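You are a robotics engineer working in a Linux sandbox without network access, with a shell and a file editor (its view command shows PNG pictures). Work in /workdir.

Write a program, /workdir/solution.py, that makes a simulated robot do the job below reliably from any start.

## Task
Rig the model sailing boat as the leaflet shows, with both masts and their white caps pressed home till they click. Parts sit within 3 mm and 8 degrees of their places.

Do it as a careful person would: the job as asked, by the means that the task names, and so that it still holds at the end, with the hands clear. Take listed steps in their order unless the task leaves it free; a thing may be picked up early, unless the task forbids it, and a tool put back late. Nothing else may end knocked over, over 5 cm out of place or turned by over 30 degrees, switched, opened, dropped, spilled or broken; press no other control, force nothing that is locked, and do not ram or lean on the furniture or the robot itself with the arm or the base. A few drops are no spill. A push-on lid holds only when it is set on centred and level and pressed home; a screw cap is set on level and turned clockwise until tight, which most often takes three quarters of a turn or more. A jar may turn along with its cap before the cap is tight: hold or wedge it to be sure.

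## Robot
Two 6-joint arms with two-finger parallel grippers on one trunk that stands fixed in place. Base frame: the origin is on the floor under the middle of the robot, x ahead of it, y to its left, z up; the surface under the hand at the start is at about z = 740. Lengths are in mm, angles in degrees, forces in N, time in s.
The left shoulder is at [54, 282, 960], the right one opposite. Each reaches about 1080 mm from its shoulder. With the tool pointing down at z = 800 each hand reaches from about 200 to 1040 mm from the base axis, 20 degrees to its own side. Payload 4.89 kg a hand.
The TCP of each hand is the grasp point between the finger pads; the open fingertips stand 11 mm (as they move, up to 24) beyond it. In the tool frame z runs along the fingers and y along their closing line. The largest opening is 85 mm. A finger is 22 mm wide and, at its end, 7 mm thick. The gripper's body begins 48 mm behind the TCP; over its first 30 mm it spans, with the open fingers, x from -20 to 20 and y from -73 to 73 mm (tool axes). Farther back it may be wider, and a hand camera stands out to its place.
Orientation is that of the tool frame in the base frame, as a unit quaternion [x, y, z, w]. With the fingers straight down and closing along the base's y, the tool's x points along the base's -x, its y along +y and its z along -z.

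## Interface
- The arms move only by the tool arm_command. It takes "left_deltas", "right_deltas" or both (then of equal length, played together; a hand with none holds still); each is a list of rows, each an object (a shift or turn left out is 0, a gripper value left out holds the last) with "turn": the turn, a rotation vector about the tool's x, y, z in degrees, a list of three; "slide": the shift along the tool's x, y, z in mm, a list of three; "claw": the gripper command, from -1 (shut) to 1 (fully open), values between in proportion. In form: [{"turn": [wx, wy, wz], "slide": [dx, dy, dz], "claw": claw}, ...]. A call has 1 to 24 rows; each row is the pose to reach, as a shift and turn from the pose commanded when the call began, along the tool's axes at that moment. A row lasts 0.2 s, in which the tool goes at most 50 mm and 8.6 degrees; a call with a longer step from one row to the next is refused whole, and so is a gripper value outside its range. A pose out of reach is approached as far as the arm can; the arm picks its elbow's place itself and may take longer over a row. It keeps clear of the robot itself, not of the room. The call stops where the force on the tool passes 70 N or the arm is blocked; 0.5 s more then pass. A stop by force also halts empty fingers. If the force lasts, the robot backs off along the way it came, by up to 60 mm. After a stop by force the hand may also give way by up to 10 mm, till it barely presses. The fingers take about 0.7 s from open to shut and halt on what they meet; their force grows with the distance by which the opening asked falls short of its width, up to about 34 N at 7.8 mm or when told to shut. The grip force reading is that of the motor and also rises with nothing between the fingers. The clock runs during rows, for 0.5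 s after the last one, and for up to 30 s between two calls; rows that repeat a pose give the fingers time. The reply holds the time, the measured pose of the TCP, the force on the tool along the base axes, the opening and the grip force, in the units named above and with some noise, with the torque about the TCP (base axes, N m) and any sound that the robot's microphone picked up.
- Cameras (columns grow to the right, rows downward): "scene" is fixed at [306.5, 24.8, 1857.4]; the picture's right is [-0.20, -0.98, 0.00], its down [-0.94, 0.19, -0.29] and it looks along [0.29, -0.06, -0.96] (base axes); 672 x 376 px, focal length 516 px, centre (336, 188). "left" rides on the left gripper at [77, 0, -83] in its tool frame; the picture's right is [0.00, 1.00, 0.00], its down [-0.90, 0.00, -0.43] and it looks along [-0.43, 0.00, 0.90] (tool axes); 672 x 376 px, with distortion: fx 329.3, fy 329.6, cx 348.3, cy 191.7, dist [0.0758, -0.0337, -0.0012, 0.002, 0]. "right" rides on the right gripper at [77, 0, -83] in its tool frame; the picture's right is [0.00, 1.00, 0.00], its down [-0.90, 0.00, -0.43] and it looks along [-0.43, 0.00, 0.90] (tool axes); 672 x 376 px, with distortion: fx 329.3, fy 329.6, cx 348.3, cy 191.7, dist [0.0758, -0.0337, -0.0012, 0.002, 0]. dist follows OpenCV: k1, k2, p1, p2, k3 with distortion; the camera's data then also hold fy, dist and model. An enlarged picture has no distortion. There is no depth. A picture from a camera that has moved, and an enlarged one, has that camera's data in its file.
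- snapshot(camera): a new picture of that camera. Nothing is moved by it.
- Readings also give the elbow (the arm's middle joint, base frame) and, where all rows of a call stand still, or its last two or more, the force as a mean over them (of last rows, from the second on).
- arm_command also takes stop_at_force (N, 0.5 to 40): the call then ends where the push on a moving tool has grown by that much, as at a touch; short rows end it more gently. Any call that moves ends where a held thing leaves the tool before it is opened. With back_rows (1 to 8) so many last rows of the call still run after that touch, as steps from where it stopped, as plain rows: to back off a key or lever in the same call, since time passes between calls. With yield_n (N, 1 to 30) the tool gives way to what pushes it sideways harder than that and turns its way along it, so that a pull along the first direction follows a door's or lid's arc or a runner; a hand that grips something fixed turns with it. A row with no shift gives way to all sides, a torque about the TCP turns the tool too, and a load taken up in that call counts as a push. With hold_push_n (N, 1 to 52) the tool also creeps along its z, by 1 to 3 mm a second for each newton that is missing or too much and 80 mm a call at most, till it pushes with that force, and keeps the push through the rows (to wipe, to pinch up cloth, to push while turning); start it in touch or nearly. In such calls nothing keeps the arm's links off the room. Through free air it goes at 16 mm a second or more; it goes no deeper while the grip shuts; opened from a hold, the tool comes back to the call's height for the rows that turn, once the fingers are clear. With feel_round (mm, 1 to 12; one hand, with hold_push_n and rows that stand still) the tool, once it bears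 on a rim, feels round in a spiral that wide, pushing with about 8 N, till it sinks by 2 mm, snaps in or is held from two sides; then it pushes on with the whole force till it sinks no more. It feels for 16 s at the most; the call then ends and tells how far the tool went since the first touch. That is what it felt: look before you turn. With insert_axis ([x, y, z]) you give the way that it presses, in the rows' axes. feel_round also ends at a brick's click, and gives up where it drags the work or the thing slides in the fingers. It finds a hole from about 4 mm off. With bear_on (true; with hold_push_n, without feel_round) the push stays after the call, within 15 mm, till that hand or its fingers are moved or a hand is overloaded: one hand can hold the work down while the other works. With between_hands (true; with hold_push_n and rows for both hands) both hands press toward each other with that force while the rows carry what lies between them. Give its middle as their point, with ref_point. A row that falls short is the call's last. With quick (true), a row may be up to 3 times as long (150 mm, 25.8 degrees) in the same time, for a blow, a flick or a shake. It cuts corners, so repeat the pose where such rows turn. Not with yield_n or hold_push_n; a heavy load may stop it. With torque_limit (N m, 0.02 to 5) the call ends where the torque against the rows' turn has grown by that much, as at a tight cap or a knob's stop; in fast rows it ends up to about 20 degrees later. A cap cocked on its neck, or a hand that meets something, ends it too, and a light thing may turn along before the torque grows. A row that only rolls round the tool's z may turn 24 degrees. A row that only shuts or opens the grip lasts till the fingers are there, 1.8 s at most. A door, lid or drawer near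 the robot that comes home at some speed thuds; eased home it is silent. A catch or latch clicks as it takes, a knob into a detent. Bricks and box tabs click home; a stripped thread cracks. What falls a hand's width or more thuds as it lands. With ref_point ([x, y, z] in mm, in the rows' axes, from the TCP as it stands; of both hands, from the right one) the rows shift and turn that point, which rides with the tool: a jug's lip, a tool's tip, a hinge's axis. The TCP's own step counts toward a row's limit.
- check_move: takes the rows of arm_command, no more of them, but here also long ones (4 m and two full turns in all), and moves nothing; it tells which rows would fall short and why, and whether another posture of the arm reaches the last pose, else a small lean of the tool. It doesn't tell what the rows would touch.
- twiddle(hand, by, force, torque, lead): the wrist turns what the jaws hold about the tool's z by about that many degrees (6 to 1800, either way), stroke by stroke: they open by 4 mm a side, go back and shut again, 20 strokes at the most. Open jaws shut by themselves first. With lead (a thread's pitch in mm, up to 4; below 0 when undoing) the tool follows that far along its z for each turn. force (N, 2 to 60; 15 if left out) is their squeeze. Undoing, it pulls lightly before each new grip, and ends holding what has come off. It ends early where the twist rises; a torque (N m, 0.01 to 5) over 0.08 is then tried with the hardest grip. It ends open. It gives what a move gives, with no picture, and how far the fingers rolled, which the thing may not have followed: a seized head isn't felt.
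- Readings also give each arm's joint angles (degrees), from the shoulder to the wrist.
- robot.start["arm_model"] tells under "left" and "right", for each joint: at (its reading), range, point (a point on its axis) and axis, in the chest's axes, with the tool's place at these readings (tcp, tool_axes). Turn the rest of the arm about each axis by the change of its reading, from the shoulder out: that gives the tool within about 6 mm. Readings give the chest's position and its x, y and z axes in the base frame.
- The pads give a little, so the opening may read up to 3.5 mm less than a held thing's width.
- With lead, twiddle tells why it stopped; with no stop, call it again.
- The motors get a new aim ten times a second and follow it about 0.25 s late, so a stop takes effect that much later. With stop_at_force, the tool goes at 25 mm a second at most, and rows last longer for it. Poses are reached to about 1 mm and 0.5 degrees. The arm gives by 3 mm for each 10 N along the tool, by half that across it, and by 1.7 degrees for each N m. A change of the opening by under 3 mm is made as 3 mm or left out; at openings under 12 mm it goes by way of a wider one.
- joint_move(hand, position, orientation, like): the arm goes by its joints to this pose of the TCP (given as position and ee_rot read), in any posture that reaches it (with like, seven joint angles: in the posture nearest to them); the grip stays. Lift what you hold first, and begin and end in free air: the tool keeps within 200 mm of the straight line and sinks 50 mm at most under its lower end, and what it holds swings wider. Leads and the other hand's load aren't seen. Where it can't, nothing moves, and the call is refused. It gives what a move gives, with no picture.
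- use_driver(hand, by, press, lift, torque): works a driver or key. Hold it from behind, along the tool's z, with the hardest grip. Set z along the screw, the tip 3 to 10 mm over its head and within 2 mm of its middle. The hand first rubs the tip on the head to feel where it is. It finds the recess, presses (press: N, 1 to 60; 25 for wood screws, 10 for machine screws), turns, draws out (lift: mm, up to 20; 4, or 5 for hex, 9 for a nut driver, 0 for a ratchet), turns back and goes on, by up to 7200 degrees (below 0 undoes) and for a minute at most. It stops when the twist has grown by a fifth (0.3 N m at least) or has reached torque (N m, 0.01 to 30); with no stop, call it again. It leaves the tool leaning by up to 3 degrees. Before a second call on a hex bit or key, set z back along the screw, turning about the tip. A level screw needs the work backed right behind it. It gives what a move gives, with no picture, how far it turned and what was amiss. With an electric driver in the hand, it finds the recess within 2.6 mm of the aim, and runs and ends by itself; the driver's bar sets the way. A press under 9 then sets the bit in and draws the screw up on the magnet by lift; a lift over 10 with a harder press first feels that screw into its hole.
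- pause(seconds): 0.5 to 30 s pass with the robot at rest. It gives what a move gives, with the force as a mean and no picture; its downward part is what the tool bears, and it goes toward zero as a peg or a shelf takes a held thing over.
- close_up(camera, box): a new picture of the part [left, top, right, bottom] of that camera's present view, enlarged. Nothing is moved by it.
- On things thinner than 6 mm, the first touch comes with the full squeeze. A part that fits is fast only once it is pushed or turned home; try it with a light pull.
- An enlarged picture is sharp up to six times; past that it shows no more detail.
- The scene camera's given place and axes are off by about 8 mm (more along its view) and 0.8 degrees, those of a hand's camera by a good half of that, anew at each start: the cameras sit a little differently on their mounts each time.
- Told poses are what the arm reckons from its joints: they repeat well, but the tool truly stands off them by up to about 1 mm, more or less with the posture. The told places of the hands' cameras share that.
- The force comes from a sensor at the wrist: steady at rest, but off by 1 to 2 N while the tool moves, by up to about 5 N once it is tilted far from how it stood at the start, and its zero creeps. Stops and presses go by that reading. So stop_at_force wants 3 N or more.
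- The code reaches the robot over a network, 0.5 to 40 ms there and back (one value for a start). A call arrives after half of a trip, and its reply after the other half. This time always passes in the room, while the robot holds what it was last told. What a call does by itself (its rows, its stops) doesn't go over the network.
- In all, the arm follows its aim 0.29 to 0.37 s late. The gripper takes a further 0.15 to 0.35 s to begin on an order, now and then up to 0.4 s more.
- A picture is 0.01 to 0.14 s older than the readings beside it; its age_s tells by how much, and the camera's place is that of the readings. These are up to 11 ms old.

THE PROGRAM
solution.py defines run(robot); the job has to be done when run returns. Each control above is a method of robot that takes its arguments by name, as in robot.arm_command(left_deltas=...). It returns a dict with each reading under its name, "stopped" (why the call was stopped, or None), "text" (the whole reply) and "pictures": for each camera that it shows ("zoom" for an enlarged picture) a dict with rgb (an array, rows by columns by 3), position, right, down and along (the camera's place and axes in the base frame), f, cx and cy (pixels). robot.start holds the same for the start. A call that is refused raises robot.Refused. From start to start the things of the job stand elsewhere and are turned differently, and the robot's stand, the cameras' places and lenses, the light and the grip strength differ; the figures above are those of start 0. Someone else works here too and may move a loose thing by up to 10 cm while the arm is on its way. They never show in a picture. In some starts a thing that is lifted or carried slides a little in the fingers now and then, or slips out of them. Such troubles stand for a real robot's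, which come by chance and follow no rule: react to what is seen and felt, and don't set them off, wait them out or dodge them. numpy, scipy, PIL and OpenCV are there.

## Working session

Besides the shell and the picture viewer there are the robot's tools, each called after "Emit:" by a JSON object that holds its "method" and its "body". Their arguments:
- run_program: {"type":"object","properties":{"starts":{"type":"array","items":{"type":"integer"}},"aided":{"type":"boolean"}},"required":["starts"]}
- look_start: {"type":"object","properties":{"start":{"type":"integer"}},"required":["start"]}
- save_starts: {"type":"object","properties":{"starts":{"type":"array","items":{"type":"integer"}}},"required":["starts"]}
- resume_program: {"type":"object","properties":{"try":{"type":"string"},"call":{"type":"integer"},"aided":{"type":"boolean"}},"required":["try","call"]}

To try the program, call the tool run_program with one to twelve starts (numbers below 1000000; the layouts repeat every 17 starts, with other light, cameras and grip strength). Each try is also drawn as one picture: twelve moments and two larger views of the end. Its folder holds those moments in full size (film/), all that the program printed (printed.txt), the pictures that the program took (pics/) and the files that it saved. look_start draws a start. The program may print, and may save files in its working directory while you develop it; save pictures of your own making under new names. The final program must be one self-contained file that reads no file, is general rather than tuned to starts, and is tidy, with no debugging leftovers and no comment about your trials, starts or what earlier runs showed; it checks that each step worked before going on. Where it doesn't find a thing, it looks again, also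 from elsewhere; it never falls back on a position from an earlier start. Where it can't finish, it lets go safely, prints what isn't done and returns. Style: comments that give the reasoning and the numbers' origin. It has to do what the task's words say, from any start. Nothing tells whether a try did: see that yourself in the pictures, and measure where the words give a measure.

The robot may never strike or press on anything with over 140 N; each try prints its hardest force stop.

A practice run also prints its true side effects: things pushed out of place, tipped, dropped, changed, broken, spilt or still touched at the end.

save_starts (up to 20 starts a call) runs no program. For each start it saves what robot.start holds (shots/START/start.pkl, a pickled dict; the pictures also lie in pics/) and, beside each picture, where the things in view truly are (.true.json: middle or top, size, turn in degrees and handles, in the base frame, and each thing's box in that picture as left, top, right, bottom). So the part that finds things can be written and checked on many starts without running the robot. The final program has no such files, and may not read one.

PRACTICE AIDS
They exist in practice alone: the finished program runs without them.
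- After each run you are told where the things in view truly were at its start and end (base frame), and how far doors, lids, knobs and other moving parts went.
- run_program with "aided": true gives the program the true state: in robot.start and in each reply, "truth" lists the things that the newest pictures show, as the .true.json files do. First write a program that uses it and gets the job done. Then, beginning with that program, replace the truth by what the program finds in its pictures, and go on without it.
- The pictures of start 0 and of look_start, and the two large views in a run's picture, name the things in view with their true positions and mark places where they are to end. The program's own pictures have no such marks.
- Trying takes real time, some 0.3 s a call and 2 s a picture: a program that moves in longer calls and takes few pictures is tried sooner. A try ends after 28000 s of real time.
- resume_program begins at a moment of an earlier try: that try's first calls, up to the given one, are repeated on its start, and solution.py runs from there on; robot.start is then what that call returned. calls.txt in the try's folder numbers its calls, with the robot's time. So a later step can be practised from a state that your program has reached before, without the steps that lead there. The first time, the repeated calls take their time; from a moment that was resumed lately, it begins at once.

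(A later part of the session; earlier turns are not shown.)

```bash
cd /workdir; head -c 3500 runs/030_start51/printed.txt; echo ....; wc runs/030_start51/log.txt; head -c 9000 runs/030_start51/log.txt
```

```text
advance: no viewpoint
advance: no viewpoint
advance: no viewpoint
advance: the name board was not found
advance: the right arm was stopped on its way
advance: no viewpoint
advance: no viewpoint
advance: no viewpoint
advance: no viewpoint
advance: no viewpoint
advance: no viewpoint
advance: no viewpoint
advance: no viewpoint
advance: no viewpoint
advance: no viewpoint
advance: no viewpoint
Traceback (most recent call last):
  File "solution.py", line 2391, in advance
    plan = Planner(self, part).best()
  File "solution.py", line 2482, in new
    t = time.process_time(); r = old(self, *a, **k); after(self, r, time.process_time() - t, *a, **k); return r
                                 ~~~^^^^^^^^^^^^^^^
  File "solution.py", line 1943, in best
    return plan if plan and (plan.cost < 2 * REGRASP + 20 or self.part.moves > 1) else self.aside()
                                                                                       ~~~~~~~~~~^^
  File "solution.py", line 1908, in aside
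    raise HemmedIn(f"no way was found to grip the {self.part.name}")
<run_path>.HemmedIn: no way was found to grip the forward keg

During handling of the above exception, another exception occurred:

Traceback (most recent call last):
  File "solution.py", line 2552, in run
    def run(robot): _run(Spy(robot))
                    ~~~~^^^^^^^^^^^^
  File "solution.py", line 2456, in run
    job.work()
    ~~~~~~~~^^
  File "solution.py", line 2446, in work
    if not self.attempt(self.advance, part, times=1):
           ~~~~~~~~~~~~^^^^^^^^^^^^^^^^^^^^^^^^^^^^^
  File "solution.py", line 2425, in attempt
    step(*args)
    ~~~~^^^^^^^
  File "solution.py", line 2482, in new
    t = time.process_time(); r = old(self, *a, **k); after(self, r, time.process_time() - t, *a, **k); return r
                                 ~~~^^^^^^^^^^^^^^^
  File "solution.py", line 2393, in advance
    return self.fetch_out(part)
           ~~~~~~~~~~~~~~^^^^^^
  File "solution.py", line 2312, in fetch_out
    loose = [other for other in self.loose_round(part, part.middle) if not Planner(self, other).pinned]
                                                                           ~~~~~~~^^^^^^^^^^^^^
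  File "solution.py", line 1762, in __init__
    self.tools, self.landings = np.array([grip.tool for grip in self.grips]), part.seat() @ part.landings
                                                                              ~~~~~~~~~^^
  File "solution.py", line 1167, in seat
    return self.base.pose @ self.goal
           ~~~~~~~~~~~~~~~^~~~~~~~~~~
ValueError: matmul: Input operand 0 does not have enough dimensions (has 0, gufunc core with signature (n?,k),(k,m?)->(n?,m?) requires 1)
....
  577  7904 46707 runs/030_start51/log.txt
   short #18 left 3.3 [ 381.4  560.3 1147. ] 679.0 [[216.0, 583.0, 1389.0], [312.0, 490.0, 1389.0], [381.0, 562.0, 1389.0]]
   short #46 left 2.9 [ 486.8  -91.9 1022.6] 772.0 [[414.0, 18.0, 1218.0], [314.0, -70.0, 1218.0], [379.0, -144.0, 1233.0]]
  cand mainsail v0-19  [0.05] [899.9 374.6 779. ] yaw -74.6 tilt 1.9 1.2s
  cand mainsail v0-19 any [0.42 0.29 0.27] [ 697.3 -443.4  760.9] yaw -1.9 tilt 90.0 9.5s
  cand foresail v0-19  []  1.0s
  cand foresail v0-19 any [0.24 0.24 0.21] [ 685.  -451.4  787. ] yaw 122.5 tilt 15.1 6.1s
  cand steering oar v0-19  [0.27 0.17 0.17] [1157.7  295.8  802.7] yaw 45.0 tilt 18.4 0.9s
  cand steering oar v0-19 any [0.3  0.28 0.27] [ 701.2 -449.2  775.5] yaw -101.9 tilt 11.8 6.1s
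  cand pole 1 v0-19  []  1.3s
  cand pole 1 v0-19 any [0.57 0.57 0.55] [705.6 365.  750.3] yaw 175.2 tilt 96.8 5.3s
  cand pole 2 v0-19  []  1.0s
  cand pole 2 v0-19 any [0.65 0.51 0.47] [645.2 335.2 765. ] yaw -89.4 tilt 6.4 5.7s
  cand pole 3 v0-19  []  1.1s
  cand pole 3 v0-19 any [0.59 0.48 0.5 ] [691.  398.1 746.3] yaw 176.9 tilt 93.1 5.8s
  cand pole 4 v0-19  []  1.1s
  cand pole 4 v0-19 any [0.54 0.45] [661.1 241.8 783.7] yaw 24.4 tilt 96.7 6.2s
  cand pole 5 v0-19  []  1.1s
  cand pole 5 v0-19 any [0.52 0.53 0.46] [737.1 304.1 749. ] yaw -2.5 tilt 91.8 5.8s
  cand pole 6 v0-19  []  1.1s
  cand pole 6 v0-19 any [0.56 0.53 0.5 ] [659.4 273.  796.3] yaw 8.9 tilt 93.0 5.8s
  cand name board v0-19  [0.34] [836.  113.4 763.9] yaw 74.1 tilt 0.1 1.1s
  cand name board v0-19 any [0.59 0.61 0.63] [1186.8   56.6  763.7] yaw -121.8 tilt 52.0 3.7s
  cand green thwart v0-19  []  1.0s
  cand green thwart v0-19 any [0.81 0.81 0.81] [763.7  94.4 761.4] yaw 90.2 tilt 0.0 5.1s
  cand orange thwart v0-19  []  0.8s
  cand orange thwart v0-19 any [0.66 0.64 0.48] [762.2  47.1 756.6] yaw 89.7 tilt 174.5 4.5s
  cand yellow thwart v0-19  []  0.8s
  cand yellow thwart v0-19 any []  4.9s
  cand aft keg v0-19  []  0.1s
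  cand aft keg v0-19 any [0.69 0.69 0.68] [ 724.7 -214.2  766.1] yaw 178.9 tilt 180.0 2.7s
  cand forward keg v0-19  []  0.0s
  cand forward keg v0-19 any [0.45 0.45 0.37] [741.9 318.  762.6] yaw -121.3 tilt 30.0 2.3s
  cand mainsail's cap v0-19  []  0.1s
  cand mainsail's cap v0-19 any [0.92 0.89 0.73] [ 681.3 -232.8  740. ] yaw 26.0 tilt 0.0 2.1s
  cand foresail's cap v0-19  []  0.1s
  cand foresail's cap v0-19 any [0.89 0.51 0.5 ] [ 465.9 -293.5  740.1] yaw 157.2 tilt 0.0 1.8s
  cand mainsail v0-19 any [0.49 0.38 0.33] [ 702.8 -444.2  764.2] yaw -1.3 tilt 90.0 8.9s
  cand mainsail v30-31  []  1.0s
  cand mainsail v30-31 any [0.51 0.36] [ 700.4 -444.6  767.3] yaw -2.0 tilt 92.2 4.9s
  cand mainsail v32-33  [0.49 0.31] [ 701.7 -440.2  779. ] yaw -2.6 tilt 100.4 1.1s
  cand mainsail v32-33 any [0.47 0.4  0.32] [ 701.7 -440.2  779. ] yaw -2.7 tilt 100.4 4.0s
  cand mainsail v34-35  [0.31] [ 678.9 -424.9  828.9] yaw 92.8 tilt 87.7 0.8s
  cand mainsail v34-35 any [0.42 0.31 0.23] [ 706.7 -439.1  807.8] yaw -0.4 tilt 111.8 4.0s
  cand mainsail v36-37  []  1.1s
  cand mainsail v36-37 any [0.38] [990.3  30.5 765.2] yaw 126.2 tilt 31.0 3.6s
   short #90 left 2.7 [ 382.32  561.32 1149.51] 678.0 [[217.0, 582.0, 1391.0], [313.0, 490.0, 1391.0], [382.0, 561.0, 1392.0]]
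  cand mainsail v38-57 any [0.32 0.26 0.04] [ 670.1 -454.2  757.6] yaw 90.4 tilt 65.6 8.7s
   short #106 right 2.2 [ 772.88 -379.62 1021.49] 730.0 [[718.0, -457.0, 1273.0], [726.0, -324.0, 1273.0], [823.0, -330.0, 1253.0]]
  cand mainsail v58-59  [0.22] [ 672.2 -455.   756.7] yaw 91.0 tilt 64.6 0.7s
  cand mainsail v58-59 any [0.39 0.33 0.21] [ 694.9 -444.1  780. ] yaw -3.6 tilt 98.7 3.9s
  cand mainsail v60-61  [0.2] [ 658.6 -418.1  827.5] yaw 89.1 tilt 98.2 0.8s
  cand mainsail v60-61 any [0.55 0.43 0.32] [ 703.6 -442.9  762.7] yaw -2.3 tilt 90.0 4.4s
  cand mainsail v62-63  []  0.9s
  cand mainsail v62-63 any []  4.2s
  cand mainsail v64-65  []  1.0s
  cand mainsail v64-65 any [0.44 0.32 0.26] [974.3  39.6 761.1] yaw -85.0 tilt 45.7 2.9s
  cand mainsail v66-67  []  1.1s
  cand mainsail v66-67 any [0.36 0.28 0.29] [1047.8  187.5  771.1] yaw 44.2 tilt 37.6 4.1s
   short #143 left 2.8 [ 381.32  561.02 1152.21] 679.0 [[217.0, 581.0, 1394.0], [312.0, 488.0, 1394.0], [382.0, 560.0, 1394.0]]
  cand mainsail v68-87 any [0.04 0.07] [901.9 374.4 780.6] yaw -74.0 tilt 2.7 8.9s
   short #159 right 3.0 [ 382.68 -561.42 1150.29] 679.0 [[216.0, -582.0, 1392.0], [312.0, -489.0, 1392.0], [381.0, -561.0, 1392.0]]
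  cand mainsail v88-89  []  1.1s
  cand mainsail v88-89 any [0.57 0.57 0.6 ] [1003.4   -5.   860.9] yaw 15.2 tilt 117.6 3.1s
  cand mainsail v90-91  [0.17] [1003.7   -5.2  860.8] yaw 15.5 tilt 117.6 0.6s
  cand mainsail v90-91 any [0.32 0.29 0.25] [962.5 -83.1 744.6] yaw 15.5 tilt 89.1 2.7s
  cand mainsail v92-93  [0.49] [916.  398.4 773.1] yaw -90.1 tilt 7.1 1.1s
  cand mainsail v92-93 any [0.49 0.36] [916.5 397.4 774.8] yaw -90.4 tilt 7.9 3.0s
  cand foresail v0-19 any [0.35 0.26 0.22] [ 673.2 -456.5  752.5] yaw 88.5 tilt 88.5 5.3s
  cand foresail v94-95  [0.29 0.22] [ 671.2 -452.9  770.2] yaw 104.2 tilt 100.7 0.6s
  cand foresail v94-95 any [0.34 0.27 0.3 ] [ 622.5 -385.5  762.5] yaw -67.8 tilt 47.4 2.7s
  cand foresail v96-97  [0.25 0.26 0.31] [ 519.6 -454.4  747.3] yaw 85.4 tilt 91.8 0.6s
  cand foresail v96-97 any [0.35 0.25 0.27] [ 615.2 -441.8  885.9] yaw 108.3 tilt 166.4 2.8s
  cand foresail v98-99  [0.29 0.3  0.11] [ 592.2 -345.8  760. ] yaw 126.8 tilt 61.1 0.7s
  cand foresail v98-99 any [0.35 0.29 0.31] [ 640.1 -436.9  773.9] yaw 114.0 tilt 11.2 3.0s
  cand foresail v100-101  [0.35 0.33 0.32] [ 604.1 -378.2  766.1] yaw -59.7 tilt 22.4 0.6s
  cand foresail v100-101 any [0.46 0.39 0.35] [ 646.7 -448.3  772.9] yaw 119.2 tilt 10.7 2.9s
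  cand foresail v102-121 any [0.3  0.3  0.24] [ 534.  -454.7  748.2] yaw 85.6 tilt 92.1 6.4s
  cand foresail v122-123  [0.28 0.29 0.29] [ 534.4 -454.8  748. ] yaw 86.9 tilt 91.6 0.6s
  cand foresail v122-123 any [0.34 0.33 0.28] [ 634.5 -415.6  764. ] yaw 63.1 tilt 38.2 2.9s
  cand foresail v124-125  [0.25 0.28 0.26] [ 523.  -455.5  744.9] yaw 91.2 tilt 88.7 0.6s
  cand foresail v124-125 any [0.36 0.31 0.29] [ 618.1 -363.3  767.6] yaw -78.9 tilt 30.9 2.8s
  cand foresail v126-127  []  0.6s
  cand foresail v126-127 any [0.34 0.25 0.26] [ 609.1 -457.8  764. ] yaw 93.1 tilt 41.1 3.0s
  cand foresail v128-129  []  0.6s
  cand foresail v128-129 any [0.37 0.29 0.32] [ 652.1 -442.5  776.7] yaw 113.4 tilt 18.6 2.7s
   short #244 left 2.5 [ 773.32  369.02 1111.71] 736.0 [[683.0, 438.0, 1350.0], [687.0, 304.0, 1350.0], [787.0, 307.0, 1345.0]]
  cand foresail v130-149 any [0.26 0.19] [ 675.4 -455.2  754.4] yaw 95.3 tilt 93.8 5.9s
   short #272 right 2.2 [ 622.68 -409.92  985.79] 566.0 [[537.0, -478.0, 1230.0], [554.0, -346.0, 1230.0], [652.0, -358.0, 1220.0]]
  cand foresail v150-151  [0.29] [ 676.5 -454.6  753.8] yaw 95.9 tilt 94.8 0.6s
  cand foresail v150-151 any [0.29 0.33 0.29] [ 676.5 -454.6  753.8] yaw 95.9 tilt 94.8 2.8s
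  cand foresail v152-153  [0.25 0.27 0.15] [ 568.1 -327.6  871.7] yaw -62.5 tilt 152.3 0.6s
  cand foresail v152-153 any [0.31 0.26 0.25] [ 731.2 -449.6  763. ] yaw 91.1 tilt 76.6 2.9s
  cand steering oar v0-19 any [0.37 0.29 0.28] [ 710.3 -424.5  775. ] yaw -108.5 tilt 57.1 5.6s
  cand steering oar v154-155  [0.17 0.27] [ 710.  -424.7  775. ] yaw -108.5 tilt 57.3 0.6s
  cand steering oar v154-155 any [0.4  0.35 0.36] [ 742.6 -238.9  813.3] yaw 98.8 tilt 34.0 2.4s
  cand steering oar v156-157  [0.25] [ 701.2 -450.5  774.9] yaw -101.5 tilt 12.5 0.6s
  cand steering oar v156-157 any [0.48 0.44 0.36] [ 750.7 -240.9  780. ] yaw 104.7 tilt 69.6 2.3s
   short #288 right 2.6 [ 773.28 -268.12  978.39] 670.0 [[677.0, -407.0, 1220.0], [674.0, -273.0, 1220.0], [774.0, -271.0, 1220.0]]
  cand steering oar v158-159  [0.21] [ 786.6 -223.8  752.6] yaw 81.5 tilt 69.9 0.5s
  cand steering oar v158-159 any [0.21 0.22] [ 786.6 -223.8  752.6] yaw 81.5 tilt 69.9 2.6s
  cand steering oar v160-161  []  0.6s
  cand steering oar v160-161 any [0.42 0.39 0.37] [ 778.5 -234.3  769.5] yaw 77.0 tilt 27.6 2.6s
  cand steering oar v162-181 any [0.3  0.29 0.29] [ 703.5 -414.1  816.8] yaw -113.9 tilt 147.3 5.9s
  cand steering oar v182-183  [0.22] [ 704.4 -414.4  816.8] yaw -113.3 tilt 147.3 0.5s
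  cand steering oar v182-183 any [0.36 0.35 0.24] [ 752.9 -242.   785.3] yaw 102.7 tilt 106.2 2.4s
  cand steering oar v184-185  [0.24] [ 785.1 -224.2  753.2] yaw 81.7 tilt 71.3 0.6s
  cand steering oar v184-185 any [0.45 0.37 0.41] [ 751.1 -429.   789.6] yaw -89.0 tilt 164.4 2.6s
   #338  [683.6, -536.6, 979.2] F[4.5, 16.3, 7.7] o59.6 
   #339  [683.0, -538.0, 979.9] F[-0.1, 3.9, 4.0] o60.4 F by as much as was asked; the commanded pose now lies on th
  cand steering oar v186-187  [0.24 0.29] [ 701.4 -441.7  773.7] yaw -101.4 tilt 10.9 0.6s
  cand steering oar v186-187 any [0.52 0.33 0.31] [ 732.9 -241.1  769.8] yaw 104.9 tilt 83.4 2.5s
  cand steering oar v188-189  [0.24 0.16 0.17] [ 750.9 -227.7  774.9] yaw 93.5 tilt 54.2 0.6s
  cand steering oar v188-189 any [0.2
```

```bash
cd /workdir; cat src/f_looking.py; ls runs/030_start51
```

```text
# ---------------------------------------------------------------------------- looking

SURE = 0.6          # share of its edges that a true fit meets; false ones stay near 0.4 to 0.5
HULL_PLAY = (1.5, 1.5, 1, 0.2, 0.2, 0.4)    # how far the arms' errors may seem to move the hull
SMALL = 25.0        # from afar, a thing of less radius can't be told upright from upside down


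def sighting(target, ways, yaws, distance, dip=19.0):
    """Tool poses whose camera looks at the target from the given directions.

    The line of sight runs dip degrees off the tool's axis, which is well above the fingers in the picture.
    """
    R = turn(swing(-Z, -ways)) @ turn(np.multiply.outer(yaws, Z)) @ DOWN @ turn(dip * Y)
    return pose(target + distance * ways - R @ CAMERA[:3, 3], R)


def jittered(model, T, shift, twist, count=800):
    spread = RANDOM.normal(size=(count, 6)) * np.repeat([shift, twist], 3) * RANDOM.random((count, 1))
    return T @ pose(model.middle + spread[:, :3], turn(spread[:, 3:])) @ pose(-model.middle)


class Lookout(Scene):
    """Finds the things with the hand cameras."""

    def shoot(self, arm, points, margin=14.0):
        """An enlarged picture of the points, with a margin in millimetres round them."""
        whole = self.robot.start["pictures"][arm.side]
        size = np.array(np.shape(whole["rgb"])[1::-1], float)
        q = apply(inverse(arm.tool @ arm.mount @ arm.camera_error), points)
        depth = np.maximum(q[:, 2:], 30)
        uv, pad = q[:, :2] / depth * whole["f"] + (whole["cx"], whole["cy"]), margin / depth * whole["f"]
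        low, high = np.clip((uv - pad).min(0), 0, size), np.clip((uv + pad).max(0), 0, size)
        extent = size * np.clip(max((high - low) / size), 0.2, 1)
        corner = np.clip((low + high - extent) / 2, 0, size - extent)
        return self.zoom(arm, np.concatenate([corner, corner + extent]))

    def zoom(self, arm, box):
        reply = arm.listen(self.robot.close_up(camera=arm.side, box=[int(round(v)) for v in box]))
        return View(reply["pictures"]["zoom"], arm, self.other(arm).body)

    def viewpoints(self, arm, target, distance):
        slant, bearing, yaw = patch((5, 20, 35, 50), range(0, 360, 30), range(0, 360, 30)).T
        ways = (turn(bearing[:, None] * Z) @ turn(slant[:, None] * Y))[:, :, 2]
        tools = sighting(target, ways, yaw, distance)
        ok = arm.reaches(tools, 8) & (tools[:, 2, 2] < -0.55)
        return tools[ok], ways[ok]

    def take_post(self, points, but=(), unlike=(), margin=14.0, apart=32.0, avoid=NOWHERE):
        """Bring a free arm's camera to where it sees the points well, apart degrees from the directions unlike."""
        target = points.mean(0)
        distance = 170 + 1.2 * (norm(points - target).max() + margin)
        options = []
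        for arm in [arm for arm in self.arms if not self.load(arm)]:
            for further in (0, 70, 150):
                tools, ways = self.viewpoints(arm, target, distance + further)
                cost = (further / 6 + angle(ways, Z) / 3 + angle(tools[:, :3, 2], -Z) / 4 + norm(tools[:, :3, 3] - arm.tool[:3, 3]) / 40
                        + abs(arm.posture(tools)[1] - arm.posture(arm.tool)[1]) / 12 + RANDOM.uniform(0, 4, len(tools)))
                for way in unlike:
                    cost += 2 * np.maximum(apart - angle(ways, way), 0)
                options += [(c, arm, tool) for c, tool in zip(cost, tools)]
        busy = [arm for arm in self.arms if self.load(arm)]
        solids = sum((arm.body for arm in busy), self.solids(*but))
        skin, best = np.vstack([self.skin(), avoid] + [arm.skin(arm.tool, arm.opening) for arm in busy]), (np.inf,)
        for cost, arm, tool in sorted(options, key=lambda option: option[0])[:600]:
            if cost > best[0]:
                break
            cost += 110 * solids.hide(points, (tool @ CAMERA)[:3, 3]).mean()
            if cost < best[0] and self.clearance(arm, tool[None], 85, skin) > 28:
                best = cost, arm, tool
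        if len(best) == 1:
            raise Trouble("no viewpoint")
        self.give_way(best[1])
        self.travel(*best[1:], 60)
        return best[1]

    def look(self, points, but=(), unlike=(), margin=14.0):
        return self.shoot(self.take_post(points, but, unlike, margin), points, margin)

    def survey(self):
        """Picture the whole table from 470 mm above it, in overlapping strips and from alternate sides."""
        views = []
        for arm in self.arms:
            if self.load(arm):
                continue
            self.give_way(arm)
            for x, y in ((600, 550), (780, 420), (600, 290), (760, 160), (600, 30)):
                eye, aim = np.array([x, arm.sign * y, TABLE + 470]), np.array([x / 2 + 360, arm.sign * y, TABLE])
                self.travel(arm, sighting(aim, unit(eye - aim), -arm.sign * 90.0, norm(eye - aim), 15), 85)
                views += [self.zoom(arm, box) for box in ((0, 30, 356, 229), (316, 30, 672, 229))]
        return views

    def candidates(self, thing, views, hints=(), anywhere=False):
        """Possible poses of a thing, best first: near the hinted poses, or anywhere in the views."""
        model, riders = thing.model, [part for part in self.parts if part.carrier is thing]
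        solids = self.solids(thing, *riders).grown(2)      # so that their edges aren't taken for its own
        masks = masks_for(views, self.skin(*[t for t in self.known() if t is not self.fixtures]),
                          self.skin(self.fixtures, thing, *riders))
        poses = []
        for hint in hints:
            poses += list(search(model, jittered(model, hint, 8, 8), masks, 3.5, 16))
        if anywhere:
            seeds = guesses(model, masks, 20000, self.on_table)
            middles, lowest = apply(seeds, model.middle[None])[:, 0], apply(seeds, model.marks)[..., 2].min(1)
            gaps = cKDTree(self.skin(thing, *riders)).query(middles, distance_upper_bound=model.radius + 5)[0]
            # Leave out guesses that are off the table, inside something or up in the air.
            seeds = seeds[self.on_table(middles) & (gaps > 0.7 * np.ptp(model.skin, axis=0).min() / 2)
                          & ((lowest < TABLE + 3) | np.isfinite(gaps))]
            poses += list(search(model, seeds, masks, 3 + model.radius / 20, 60)) if len(seeds) else []
        around = self.solids(thing, self.easel, self.neighbour, *riders)
        fits = [refine(model, T, views, solids) for T in poses + list(hints)]
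        fits += [polish(model, hint, views, solids, (1.5, 1.5, 1, 1.5, 1.5, 2), tries=4) for hint in hints]
        fits = [next((option for option in self.settled(thing, fit, views, solids) if self.plausible(thing, option.pose, around)), None)
                for fit in fits]
        # A white or brown thing in the shade may lose its colour; a big one is never all in the shade.
        fits = [fit for fit in fits if fit and (model.radius < SMALL or thing.near_seat(fit.pose) or tint(model, fit.pose, views, solids) > 0.15)]
        if not fits:
            return []
        poses = np.array([fit.pose for fit in fits])
        merits = np.array([fit.support for fit in fits]) + 0.3 * rate(model, poses, masks, 1.2)
        merits -= [0 if thing.held else 0.02 * max(self.leeway(thing, T, around) - 1.5, 0) for T in poses]
        for hint in hints:                                      # things mostly stay where and as they were
            near = norm(apply(poses, model.middle[None]) - apply(hint, model.middle[None]))[:, 0] < 4
            merits += near * (0.1 + 0.05 * (angle(poses[:, :3, 2], hint[:3, 2]) < 5))
        return [fits[i] for i in distinct(model, poses, merits, 6, 6)]

    def settled(self, part, fit, views, solids):
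        """Most things rest level, on the table or a fixture: such poses near a fit that the pictures allow, then the fit."""
        model = part.model
        ups = np.vstack([model.ups, -model.ups]) @ fit.pose[:3, :3].T
        up, middle = ups[ups[:, 2].argmax()], apply(fit.pose, [model.middle])[0]
        if angle(up, Z) < 16 and fit.support > SURE - 0.2:
            top = middle + up * ((apply(fit.pose, model.marks) - middle) @ up).max()    # which the pictures show best
            level = pose(top, turn(swing(up, Z))) @ shifted(fit.pose, -top)
            way = middle - views[0].eye if len(views) == 1 else -Z          # one picture tells depth poorly
            rises = [TABLE + floor - apply(level, model.marks)[:, 2].min() for floor in part.floors]
            options = [refine(model, shifted(level, way * rise / min(way[2], -0.5 * norm(way))), views, solids, (3, 3, 0.15, 0.1, 0.1, 4))
                       for rise in rises if abs(rise) < 11.5 and not part.near_seat(level)]
            options.sort(key=lambda option: -option.support)
            options.append(refine(model, level, views, solids, (2, 2, 2, 0.1, 0.1, 4)))
            yield from (option for option in options if option.support > fit.support - 0.05)
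        yield fit

    def leeway(self, thing, T, solids):
        """A part's least gap to the solids and the table; below zero where it would be inside them."""
        if thing.near_seat(T):
            return 0.0      # the models have no holes for pins and pegs
        skin = apply(T, np.vstack([thing.model.skin[::3], thing.model.solids.frames[:, :3, 3]]))
        return min(solids.gap(skin, 10), skin[:, 2].min() - TABLE)

    def plausible(self, thing, T, solids):
        """A part can't be inside another or in the table, and doesn't hang in the air."""
        if thing.held:
            hand = gripper_model(round(thing.grip.width)).solids.at(thing.carrier.tool)
            return -2 < hand.gap(apply(T, thing.model.skin), 5) < 2.5
        return -3 < self.leeway(thing, T, solids) < 6 and self.on_table(apply(T, [thing.model.middle]))[0]

    def agree(self, views, things, place):
        """Correct the poses of the hull and of what sits on it by the first view, and the other views by them.

        The arms' errors differ by a millimetre or two from view to view; this takes them out round the
        given place.  Tells for each thing whether it is where it was thought to be, or out of sight.
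        """
        there = []
        for thing in things:
            play = HULL_PLAY if thing is self.hull else (2, 2, 0.3, 0.7, 0.7, 3) if thing.clicks else (0.6, 0.6, 0.05, 0.03, 0.03, 0.7)
            for view in views:
                trust = np.array(play if view is views[0] else (1.5, 1.5, 1.5, 0.1, 0.1, 0.1))
                fit = refine(thing.model, thing.pose, [view], self.solids(thing), trust, pose(place))
                if fit.support < SURE + 0.08 and fit.seen >= 60:
                    wider = polish(thing.model, thing.pose, [view], self.solids(thing), trust * (2, 2, 1, 1, 1, 1), pose(place), tries=25)
                    fit = wider if wider.support > fit.support + 0.04 else fit
                if view is views[0]:
                    there.append(fit.support > SURE - 0.1 or fit.seen < 60)
                    if fit.support > SURE - 0.1:
                        thing.put(fit.pose, thing.carrier)
                elif fit.support > SURE - 0.1:
                    view.told = thing.pose @ inverse(fit.pose) @ view.told
        return there

    def confirm(self, thing, T):
        """Look closely from two sides at where a part should be; note its pose if it is there or near by."""
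        for _ in range(3):
            views, marks = [], apply(T, thing.model.marks)
            for _ in range(2):
                views.append(self.look(marks, [thing], [unit(view.eye - marks.mean(0)) for view in views]))
            if thing.ready and norm(marks.mean(0) - thing.seat()[:3, 3]) < 120:
                self.agree(views, thing.bases(), thing.seat()[:3, 3])
            hints = [T] + [rest for rest in self.rests(thing) if norm(rest[:3, 3] - T[:3, 3]) < 50][:1]
            fits = self.candidates(thing, views, hints)
            if not fits or fits[0].support < SURE + 0.15 or thing.model.radius < SMALL:
                fits = self.candidates(thing, views, hints, anywhere=True)
            # A fit counts only where the pictures were aimed at it, and so show all of it.
            aimed = [fit for fit in fits[:2] if norm(apply(fit.pose, thing.model.marks).mean(0) - marks.mean(0)) < 12]
            if aimed and aimed[0].support > SURE and (aimed[0] is fits[0] or thing.model.radius < SMALL):
                thing.note(aimed[0].pose if thing.model.lettering is None else self.right_way_up(thing, aimed[0].pose, views))
                return True
            if not fits or fits[0].support < SURE - 0.1 or aimed and aimed[0] is fits[0]:
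                break
            T = fits[0].pose
        return False

    def right_way_up(self, part, T, views):
        """Of a pose and its upside-down twin, the one that the lettering bears out, or else the upright one."""
        poses, marks = T @ pose(R=turn([0 * Y, 180 * Y])), apply(T, part.model.marks)
        for _ in range(3):
            inks = np.array([legibility(part.model, T, views, self.solids(part)) for T in poses])
            if inks.max() > 3 * inks.min():
                return poses[inks.argmax()]
            views = views + [self.look(marks, [part], [unit(view.eye - marks.mean(0)) for view in views])]
        return poses[poses[:, 2, 2].argmax()]

    def rests(self, part):
        """The places in the fixtures that are for such a part and that no other has taken."""
        rests = [self.fixtures.pose @ rest for rest in part.rests]
        return [T for T in rests if self.plausible(part, T, self.solids(part))]

    def find(self, part, views=None):
        """Look for a part where it was, then round that place, then all over the table."""
        last, part.doubtful = part.pose, True
        fooled = part.misses > 1        # grips that keep failing may be aimed at a look-alike, so others come first
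        part.misses *= not fooled
        if last is not None and not fooled and self.confirm(part, last):
            return
        for attempt in range(3):
            if attempt or views is None:
                views = self.survey() if attempt or last is None or fooled else self.look_round(last[:3, 3])
            poses = [fit.pose for fit in self.candidates(part, views, self.rests(part), anywhere=True)[:4]]
            if fooled:
                poses = [T for T in poses if norm(T[:3, 3] - last[:3, 3]) > 20][:2] + [last]
            if any(self.confirm(part, T) for T in poses):
                return
        raise Trouble(f"the {part.name} was not found")

    def look_round(self, place):
        """Three wide views of the table within 150 mm of a place."""
        points, views = np.append(place[:2], TABLE + 20) + patch((-90, 90), (-90, 90), [0]), []
        for _ in range(3):
            views.append(self.look(points, self.parts, [unit(view.eye - points.mean(0)) for view in views], margin=60))
        return views

    def find_standing(self, thing, views, within_x, within_y):
        """The hull or the fixtures, which stand level on the table, turned any way."""
        x, y, yaw = patch(steps(*within_x, 25), steps(*within_y, 25), range(0, 360, 10)).T
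        seeds = pose(np.column_stack([x, y, TABLE + 0 * x]), turn(yaw[:, None] * Z))
        masks = masks_for(views, loose=self.skin(thing, self.fixtures, *self.parts))
        fits = [refine(thing.model, T, views, trust=(8, 8, 2, 0.3, 0.3, 3))
                for T in search(thing.model, seeds, masks, 14, 30, (1, 1, 0, 0, 0, 1))]
        merits = rate(thing.model, np.array([fit.pose for fit in fits]), masks, 2.5)
        return fits[merits.argmax()]

    def calibrate_camera(self, arm):
        """Five views of the hull, turned as far from each other as the arm allows; returns where they put it."""
        target = apply(self.hull.pose, [GUNWALE * Z])[0]
        tools = self.viewpoints(arm, target, 330)[0]
        tools = tools[(tools[:, 2, 3] > TABLE + 270) & (tools[:, 2, 2] < -0.75)]    # above the masts and the easel
        chosen = [tools[tools[:, 2, 2].argmin()]]
        while len(chosen) < 5:
            apart = np.min([turned(tools, T) for T in chosen], 0)
            chosen.append(tools[apart.argmax()])
        self.give_way(arm)
        views = []
        for tool in sorted(chosen, key=lambda T: arm.posture(T)[1]):
            self.travel(arm, tool, 85)
            views.append(self.zoom(arm, (150, 30, 550, 254)))
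        self.hull.put(calibrate(arm, self.hull.model, self.hull.pose, views))
        return self.hull.pose[:3, 3]

    def take_stock(self):
        """Find everything, and calibrate both cameras on the way."""
        for arm in self.arms:
            arm.move(shifted(arm.tool, (TABLE + 390 - arm.tool[2, 3]) * Z), arm.home, opening=85)
        views = self.survey()
        self.hull.put(self.find_standing(self.hull, views, (400, 1000), (-350, 350)).pose)
        places = {arm: self.calibrate_camera(arm) for arm in self.arms[::-1]}
        for arm, place in places.items():
            arm.bias = arm.bias + (places[self.other(arm)] - place) / 2
        self.hull.put(pose(sum(places.values()) / 2, self.hull.pose[:3, :3]))
        self.hull.doubtful = False
        self.fixtures.put(self.find_standing(self.fixtures, views, (400, 1000), (-200, 200)).pose)
        self.spot_parts(views)
        for part in sorted(self.parts, key=lambda part: -part.model.radius):
            if part.doubtful:
                with contextlib.suppress(Trouble):      # it is looked for again when its turn comes
                    self.find(part, views)

    def spot_parts(self, views):
        """Note what the survey shows of the easel and the parts."""
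        self.neighbour.put(self.fixtures.pose)
        seeds = self.fixtures.pose @ pose(patch([0], steps(-80, 80, 3), [0]))
        self.easel.put(seeds[rate(self.easel.model, seeds, masks_for(views), 3).argmax()])
        # Big things first: what they explain can no longer pass for a keg or a cap.
        for part in sorted(self.parts, key=lambda part: -part.model.radius):
            rests = self.rests(part)[:1]
            fits = self.candidates(part, views, rests)
            if not fits or fits[0].support < SURE + 0.1:
                fits = self.candidates(part, views, rests, anywhere=True)
            if fits and fits[0].support > SURE - 0.1:
                part.put(fits[0].pose)
                part.doubtful = fits[0].support < SURE + 0.1 or part.model.radius < SMALL or part.model.lettering is not None
calls.txt
film
film.png
log.txt
pics
printed.txt
solution.py
state_1225.pkl
state_1277.pkl
state_1299.pkl
state_1320.pkl
state_1469.pkl
state_1510.pkl
state_1526.pkl
state_1548.pkl
state_1565.pkl
state_1587.pkl
state_1615.pkl
state_1643.pkl
state_1657.pkl
state_1681.pkl
state_1701.pkl
state_1738.pkl
state_1752.pkl
state_1775.pkl
views.pkl
```

```bash
cd /workdir; grep -v "cand " runs/030_start51/log.txt | head -30 | cut -c1-220; cat dev/lib.py; cat dev/log.py
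```

```text
   short #18 left 3.3 [ 381.4  560.3 1147. ] 679.0 [[216.0, 583.0, 1389.0], [312.0, 490.0, 1389.0], [381.0, 562.0, 1389.0]]
   short #46 left 2.9 [ 486.8  -91.9 1022.6] 772.0 [[414.0, 18.0, 1218.0], [314.0, -70.0, 1218.0], [379.0, -144.0, 1233.0]]
   short #90 left 2.7 [ 382.32  561.32 1149.51] 678.0 [[217.0, 582.0, 1391.0], [313.0, 490.0, 1391.0], [382.0, 561.0, 1392.0]]
   short #106 right 2.2 [ 772.88 -379.62 1021.49] 730.0 [[718.0, -457.0, 1273.0], [726.0, -324.0, 1273.0], [823.0, -330.0, 1253.0]]
   short #143 left 2.8 [ 381.32  561.02 1152.21] 679.0 [[217.0, 581.0, 1394.0], [312.0, 488.0, 1394.0], [382.0, 560.0, 1394.0]]
   short #159 right 3.0 [ 382.68 -561.42 1150.29] 679.0 [[216.0, -582.0, 1392.0], [312.0, -489.0, 1392.0], [381.0, -561.0, 1392.0]]
   short #244 left 2.5 [ 773.32  369.02 1111.71] 736.0 [[683.0, 438.0, 1350.0], [687.0, 304.0, 1350.0], [787.0, 307.0, 1345.0]]
   short #272 right 2.2 [ 622.68 -409.92  985.79] 566.0 [[537.0, -478.0, 1230.0], [554.0, -346.0, 1230.0], [652.0, -358.0, 1220.0]]
   short #288 right 2.6 [ 773.28 -268.12  978.39] 670.0 [[677.0, -407.0, 1220.0], [674.0, -273.0, 1220.0], [774.0, -271.0, 1220.0]]
   #338  [683.6, -536.6, 979.2] F[4.5, 16.3, 7.7] o59.6 
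   #339  [683.0, -538.0, 979.9] F[-0.1, 3.9, 4.0] o60.4 F by as much as was asked; the commanded pose now lies on th
   short #346 right 2.1 [ 379.08 -558.32 1150.89] 682.0 [[213.0, -579.0, 1393.0], [309.0, -487.0, 1393.0], [379.0, -559.0, 1393.0]]
   short #364 left 2.0 [ 773.12  365.72 1108.71] 736.0 [[685.0, 433.0, 1347.0], [688.0, 300.0, 1347.0], [788.0, 302.0, 1342.0]]
   short #367 left 2.4 [ 612.82  238.42 1112.71] 597.0 [[513.0, 327.0, 1338.0], [486.0, 196.0, 1338.0], [583.0, 176.0, 1345.0]]
   short #595 right 3.7 [ 377.28 -559.52 1147.49] 682.0 [[212.0, -580.0, 1390.0], [309.0, -489.0, 1390.0], [377.0, -561.0, 1389.0]]
   short #597 left 2.3 [717.42 224.42 963.11] 686.0 [[689.0, 339.0, 1220.0], [672.0, 207.0, 1220.0], [769.0, 195.0, 1198.0]]
   short #711 left 2.8 [736.02 281.82 957.81] 686.0 [[696.0, 381.0, 1213.0], [688.0, 248.0, 1213.0], [785.0, 242.0, 1191.0]]
   short #742 left 3.1 [ 382.62  561.52 1150.81] 678.0 [[216.0, 583.0, 1393.0], [312.0, 490.0, 1393.0], [382.0, 562.0, 1393.0]]
   short #760 left 2.0 [719.92 290.62 965.11] 672.0 [[678.0, 398.0, 1221.0], [674.0, 265.0, 1221.0], [771.0, 261.0, 1200.0]]
   short #816 left 2.4 [ 382.02  560.82 1148.91] 679.0 [[216.0, 582.0, 1391.0], [312.0, 490.0, 1391.0], [381.0, 562.0, 1391.0]]
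   short #832 right 3.0 [ 377.68 -559.52 1148.19] 683.0 [[212.0, -580.0, 1390.0], [308.0, -488.0, 1390.0], [377.0, -560.0, 1390.0]]
   #867  [1062.7, 180.2, 906.7] F[0.0, -0.5, -0.6] o60.4  heard: thud, thud, thud
   short #912 left 2.2 [ 379.02  559.82 1148.01] 683.0 [[212.0, 580.0, 1390.0], [309.0, 488.0, 1390.0], [378.0, 560.0, 1390.0]]
   short #1046 left 2.4 [ 378.62  559.92 1152.01] 682.0 [[214.0, 579.0, 1394.0], [310.0, 487.0, 1394.0], [379.0, 558.0, 1394.0]]
   short #1050 right 2.0 [ 772.48 -365.72 1109.19] 738.0 [[687.0, -434.0, 1349.0], [690.0, -301.0, 1349.0], [789.0, -303.0, 1342.0]]
   short #1062 right 2.8 [ 378.18 -559.62 1147.89] 682.0 [[213.0, -580.0, 1390.0], [309.0, -488.0, 1390.0], [378.0, -560.0, 1390.0]]
   short #1098 right 2.1 [ 379.38 -560.32 1147.99] 681.0 [[214.0, -582.0, 1390.0], [310.0, -490.0, 1390.0], [379.0, -562.0, 1390.0]]
   short #1099 left 2.1 [766.72 349.52 870.51] 667.0 [[708.0, 413.0, 1116.0], [707.0, 280.0, 1116.0], [805.0, 279.0, 1099.0]]
   short #1199 right 2.2 [ 381.08 -560.42 1148.09] 680.0 [[215.0, -581.0, 1390.0], [311.0, -489.0, 1390.0], [380.0, -561.0, 1390.0]]
   short #1217 right 3.2 [ 710.88 -207.52  850.29] 650.0 [[685.0, -316.0, 1107.0], [663.0, -185.0, 1107.0], [759.0, -169.0, 1084.0]]
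import glob,pickle,json,sys,time,os
for _f in sorted(glob.glob('/workdir/src/*.py')): exec(compile(open(_f).read(),_f,'exec'))
np.set_printoptions(precision=2,suppress=True,linewidth=170)
STARTS=[17,18,19,20,21,22,24,25,27,28,29,31]
def raw(start):
    d=glob.glob(f'/workdir/runs/01[23]_start{start}')[0]
    V=pickle.load(open(d+'/views.pkl','rb'))
    for v,f in zip(V,sorted(glob.glob(d+'/pics/*zoom.png'))): v['rgb']=cv2.imread(f)[:,:,::-1].copy()
    return V
def truth(start):
    out={}
    for f in glob.glob(f'/workdir/shots/{start%17}/pics/*.true.json'):
        for t in json.load(open(f))['things']: out[(t['name'],tuple(t['centre']))]=t
    return list(out.values())
class FakeArm:
    def __init__(s,side): s.side=side; s.camera_error=np.eye(4); s.bias=np.zeros(3)
def views_of(start,cal=True):
    arms={s:FakeArm(s) for s in('left','right')}; out=[]
    for v in raw(start):
        a=arms[v['side']]; a.tool=v['tool']; a.opening=v['opening']; w=View(v,a); w.kind=v['kind']; out.append(w)
    if cal:
        c=pickle.load(open(f'/tmp/cal{start}.pkl','rb'))
        for s in arms: arms[s].camera_error=c[s]
    return arms,out
def overlay(view,items,others=None):
    im=view.rgb[:,:,::-1].copy()
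    for m,T in items:
        e=m.edges[in_sight(m,T,view,others or Solids())]
        for u in view.project(outline(e,T,view.eye)[0])[0]: cv2.circle(im,tuple((u*16).astype(int)),14,(255,0,255),-1,cv2.LINE_AA,4)
    return im
def show(ims,cols=2,scale=1,out='/tmp/m.png'):
    ims=list(ims)
    while len(ims)%cols: ims.append(ims[0]*0)
    cv2.imwrite(out,cv2.resize(np.vstack([np.hstack(ims[i:i+cols]) for i in range(0,len(ims),cols)]),None,fx=scale,fy=scale,interpolation=cv2.INTER_AREA))
def brief(T): return f'{T[:3,3].round(1)} yaw {np.degrees(np.arctan2(T[1,0],T[0,0])):.1f} tilt {angle(T[:3,2],Z):.1f}'
def logged(run):
    run=run.replace("s","_start")
    d=sorted(glob.glob(f'/workdir/runs/{run}*'),key=len)[0]; L=pickle.load(open(d+'/views.pkl','rb')); fs=sorted(glob.glob(d+'/pics/*zoom.png'),key=lambda f:int(os.path.basename(f).split('_')[0])); out=[]
    for l,f in zip(L,fs[len(fs)-len(L):] if len(fs)>len(L)+1 else fs):
        a=FakeArm(l['side']); a.tool=l['tool']; a.opening=l['opening']; last=[x for x in L if x['side']==l['side']][-1]; a.camera_error=last['err']; a.bias=last.get('bias',np.zeros(3))
        v=View(dict(rgb=cv2.imread(f)[:,:,::-1],f=l['f'],cx=l['centre'][0]+.5,cy=l['centre'][1]+.5,position=l['told'][:3,3],right=l['told'][:3,0],down=l['told'][:3,1],along=l['told'][:3,2]),a); v.things=l['things']; v.n=len(out); out.append(v)
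    return out
def plain(v): return v.rgb[:,:,::-1].copy()

def job_at(run, call):
    """Offline job from a checkpoint, arms at home."""
    g={}; 
    if 'restore' not in globals(): exec(open('/workdir/dev/log.py').read().replace("open('log.txt', 'w')","sys.stdout"),globals())
    path=f'/workdir/runs/{run.replace("s","_start")}/state_{call}.pkl'; S=pickle.load(open(path,'rb'))
    class R:
        start=S['start']
        def pause(s,**k): return S['start']
    j=restore(Job,R(),path)
    for a in j.arms: a.tool=a.home
    return j


# ---- development only: logging and checkpoints
import pickle, time, sys, os
np.set_printoptions(precision=2, suppress=True, linewidth=200)
def brief(T): return f'{T[:3,3].round(1)} yaw {np.degrees(np.arctan2(T[1,0],T[0,0])):.1f} tilt {angle(T[:3,2],Z):.1f}'
LOG = dict(views=[], n=0, t=0); LOGF = open('log.txt', 'w')
def log(*a): print(*a, file=LOGF, flush=True)
class Spy:
    def __init__(s, r): s.r = r; s.start = r.start; s.Refused = r.Refused
    def __getattr__(s, k):
        def call(**kw):
            LOG['n'] += 1; r = getattr(s.r, k)(**kw); LOG['t'] = r.get('time_s', LOG['t'])
            opt = {a: b for a, b in kw.items() if not a.endswith('deltas')}
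            snd = [l for l in r['text'].split('\n') if any(w in l.lower() for w in ('sound', 'heard', 'feel', 'felt', 'click', 'thud'))]
            if k == 'arm_command' and ('feel_round' in opt or r['stopped'] or snd or max(abs(np.r_[r['left_contact_force'], r['right_contact_force']])) > 6):
                sd = 'left' if 'left_deltas' in kw else 'right'
                log(f"   #{LOG['n']} {"feel" if "feel_round" in opt else ""} {r[sd+'_position']} F{r[sd+'_contact_force']} o{r[sd+'_opening']}", (r['stopped'] or '').split(': ', 1)[-1].replace('the force on the tool changed', 'F')[:60], *snd)
            return r
        return call
def spy(cls, name, after):
    old = getattr(cls, name)
    def new(self, *a, **k):
        t = time.process_time(); r = old(self, *a, **k); after(self, r, time.process_time() - t, *a, **k); return r
    new.__name__ = name; setattr(cls, name, new)
def _zoom(self, v, dt, arm, box):
    v.n = len(LOG['views'])
    LOG['views'].append(dict(side=arm.side, told=v.told, f=v.f, centre=v.centre, tool=arm.tool, opening=arm.opening, err=arm.camera_error, bias=arm.bias, things={t.name: t.pose for t in self.known()}))
    pickle.dump(LOG['views'], open('views.pkl', 'wb'))
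spy(Lookout, 'zoom', _zoom)
spy(Lookout, 'candidates', lambda s, f, dt, th, views, hints=(), anywhere=False: log(f'  cand {th.name} v{views[0].n}-{views[-1].n}', 'any' * anywhere, np.array([x.support for x in f[:3]]), brief(f[0].pose) if f else '', '%.1fs' % dt))
def gripinfo(g): return f'pt {g.point} w{g.width:.0f} c{g.cost:.0f}'
def _plan(s, p, dt, *a):
    part = s.part; h = p.second or p.first
    log(f' plan {part.name} cost {p.cost:.0f} {dt:.0f}s {p.first.arm.side} {gripinfo(p.first.grip)} tilt {angle((part.pose@p.first.grip.tool)[:3,2],-Z):.0f}', '' if p.stage is None else 'stage ' + brief(p.stage),
        '' if h.landing is None else f'{h.arm.side} {gripinfo(h.grip)} tilt {angle((part.seat()@h.landing@h.grip.tool)[:3,2],-Z):.0f}')
spy(Planner, 'best', _plan)
spy(Handler, "grasp", lambda s, r, dt, part, hold, *a: log(f' picked {part.name} #{LOG["n"]} o{hold.arm.opening}'))
_refine = refine; FITS = []
def refine(*a, **k):
    f = _refine(*a, **k); FITS.append(f); return f
def miss(part, landing=None): return twist_of(inverse(part.nearest_seat() if landing is None else part.seat() @ landing) @ part.pose).round(1)
def inhand(part):
    c = pose(apply(inverse(part.grip.tool), [part.grip.point])[0]); return twist_of(inverse(c) @ part.offset @ part.grip.tool @ c).round(1)
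def _held(s, r, dt, part, views):
    LOG['held'] = '/'.join(f'{_refine(part.model, part.pose, [v], s.solids(part), reach=(.4,)).support:.2f}' for v in views)
    for v in views: LOG['views'][v.n].update(things={t.name: t.pose for t in s.known()}, told=v.told)
    if views[0].arm is not part.carrier or not r: log(f'  held v{views[0].n} {r} {LOG["held"]} hand', inhand(part))
spy(Handler, 'measure_held', _held)
def _line(s, r, dt, part, landing, w):
    T = part.seat() @ landing; m = (apply(part.pose, part.mating) - apply(T, part.mating)).round(1)
    log(f'  line v{len(LOG["views"])-len(w)} #{LOG["n"]} {LOG["held"]} miss', *m, 'hand', inhand(part))
spy(Handler, 'line_up', _line)
def _insp(s, r, dt, part, views):
    for v in views: LOG['views'][v.n].update(things={t.name: t.pose for t in s.known()}, told=v.told)
    pickle.dump(LOG['views'], open('views.pkl', 'wb'))
    log(f'  inspect {part.name} v{views[0].n}{"+" * (len(views) - 1)}', 'REFOUND' * (views[-1].n < len(LOG['views']) - 1), '/'.join(f'{_refine(part.model, part.pose, [v], s.solids(part), reach=(.4,)).support:.2f}' for v in views), miss(part), part.sits(), 'clicked' * part.clicked)
spy(Job, 'inspect', _insp)
def _send(s, r, dt, tools, claw=None, **o):
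    e = norm(s.tool[:3, 3] - tools[-1][:3, 3])
    if e > 2 and not r['stopped'] and norm(s.force - s.unloaded) < 6 and not o.get('hold_push_n') and (e > 12 or len(tools) < 22): log(f'   short #{LOG["n"]} {s.side} {e:.1f}', s.tool[:3, 3], s.posture(s.tool)[0].round(), s.posture(s.tool)[2][3:].round().tolist())
spy(Arm, 'send', _send)
spy(Job, 'find_hull', lambda s, r, dt: log('  hull', brief(s.hull.pose)))
spy(Job, 'advance', lambda s, r, dt, part: save(s, f'{part.name} done={part.done}'))
spy(Job, 'recover', lambda s, r, dt, part: save(s, 'recovered'))
spy(Lookout, 'take_stock', lambda s, r, dt: save(s, f'stock bias {s.arms[0].bias}'))
_print = print
def print(*a, **k): _print(*a, **k); 'file' in k or log(f'!! #{LOG["n"]}', *a)
def save(j, tag):
    things = [j.hull, j.fixtures, j.easel, j.neighbour] + j.parts; owners = things + j.arms
    pickle.dump(dict(start={k: v for k, v in j.robot.start.items() if k != 'truth'}, err=[a.camera_error for a in j.arms], bias=[a.bias for a in j.arms], n=LOG['n'],
        things=[(t.offset, None if t.carrier is None else owners.index(t.carrier), (getattr(t, 'done', 0), getattr(t, 'clicked', 0), getattr(t, 'doubtful', 0)), tuple(t.grip) if getattr(t, 'grip', None) else None) for t in things]), open(f'state_{LOG["n"]}.pkl', 'wb'))
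    log(f'== {tag} call {LOG["n"]} t={LOG["t"]:.0f}')
def restore(cls, robot, path):
    d = pickle.load(open(path, 'rb')); now = robot.start; robot.start = d['start']; j = cls(robot); LOG['n'] = d['n']
    things = [j.hull, j.fixtures, j.easel, j.neighbour] + j.parts; owners = things + j.arms
    now = robot.pause(seconds=.5)
    for a, e, b in zip(j.arms, d['err'], d.get('bias', np.zeros((2, 3)))): a.camera_error = e; a.bias = b; a.read(now)
    for t, (o, c, done, g) in zip(things, d['things']): t.offset, t.carrier, (t.done, t.clicked, t.doubtful), t.grip = o, None if c is None else owners[c], (done + (False,))[:3], g and Grip(*g)
    for t in things: t.gripped = t.offset
    j.hull.doubtful = False
    return j
_ss = Job.still_sits
def still_sits(s, part):
    n = len(LOG['views']); r = _ss(s, part)
    if not r or len(LOG['views']) > n + 1: log(f'  audit {part.name} v{n}-{len(LOG["views"]) - 1} {r}', miss(part))
    return r
Job.still_sits = still_sits
_leg = legibility
def legibility(*a):
    r = _leg(*a); log(f'  ink {r:.3f}'); return r
spy(Arm, 'set_fingers', lambda s, r, dt, o: o == 0 and s.opening < 3 and log(f'   shut empty #{LOG["n"]}'))
```

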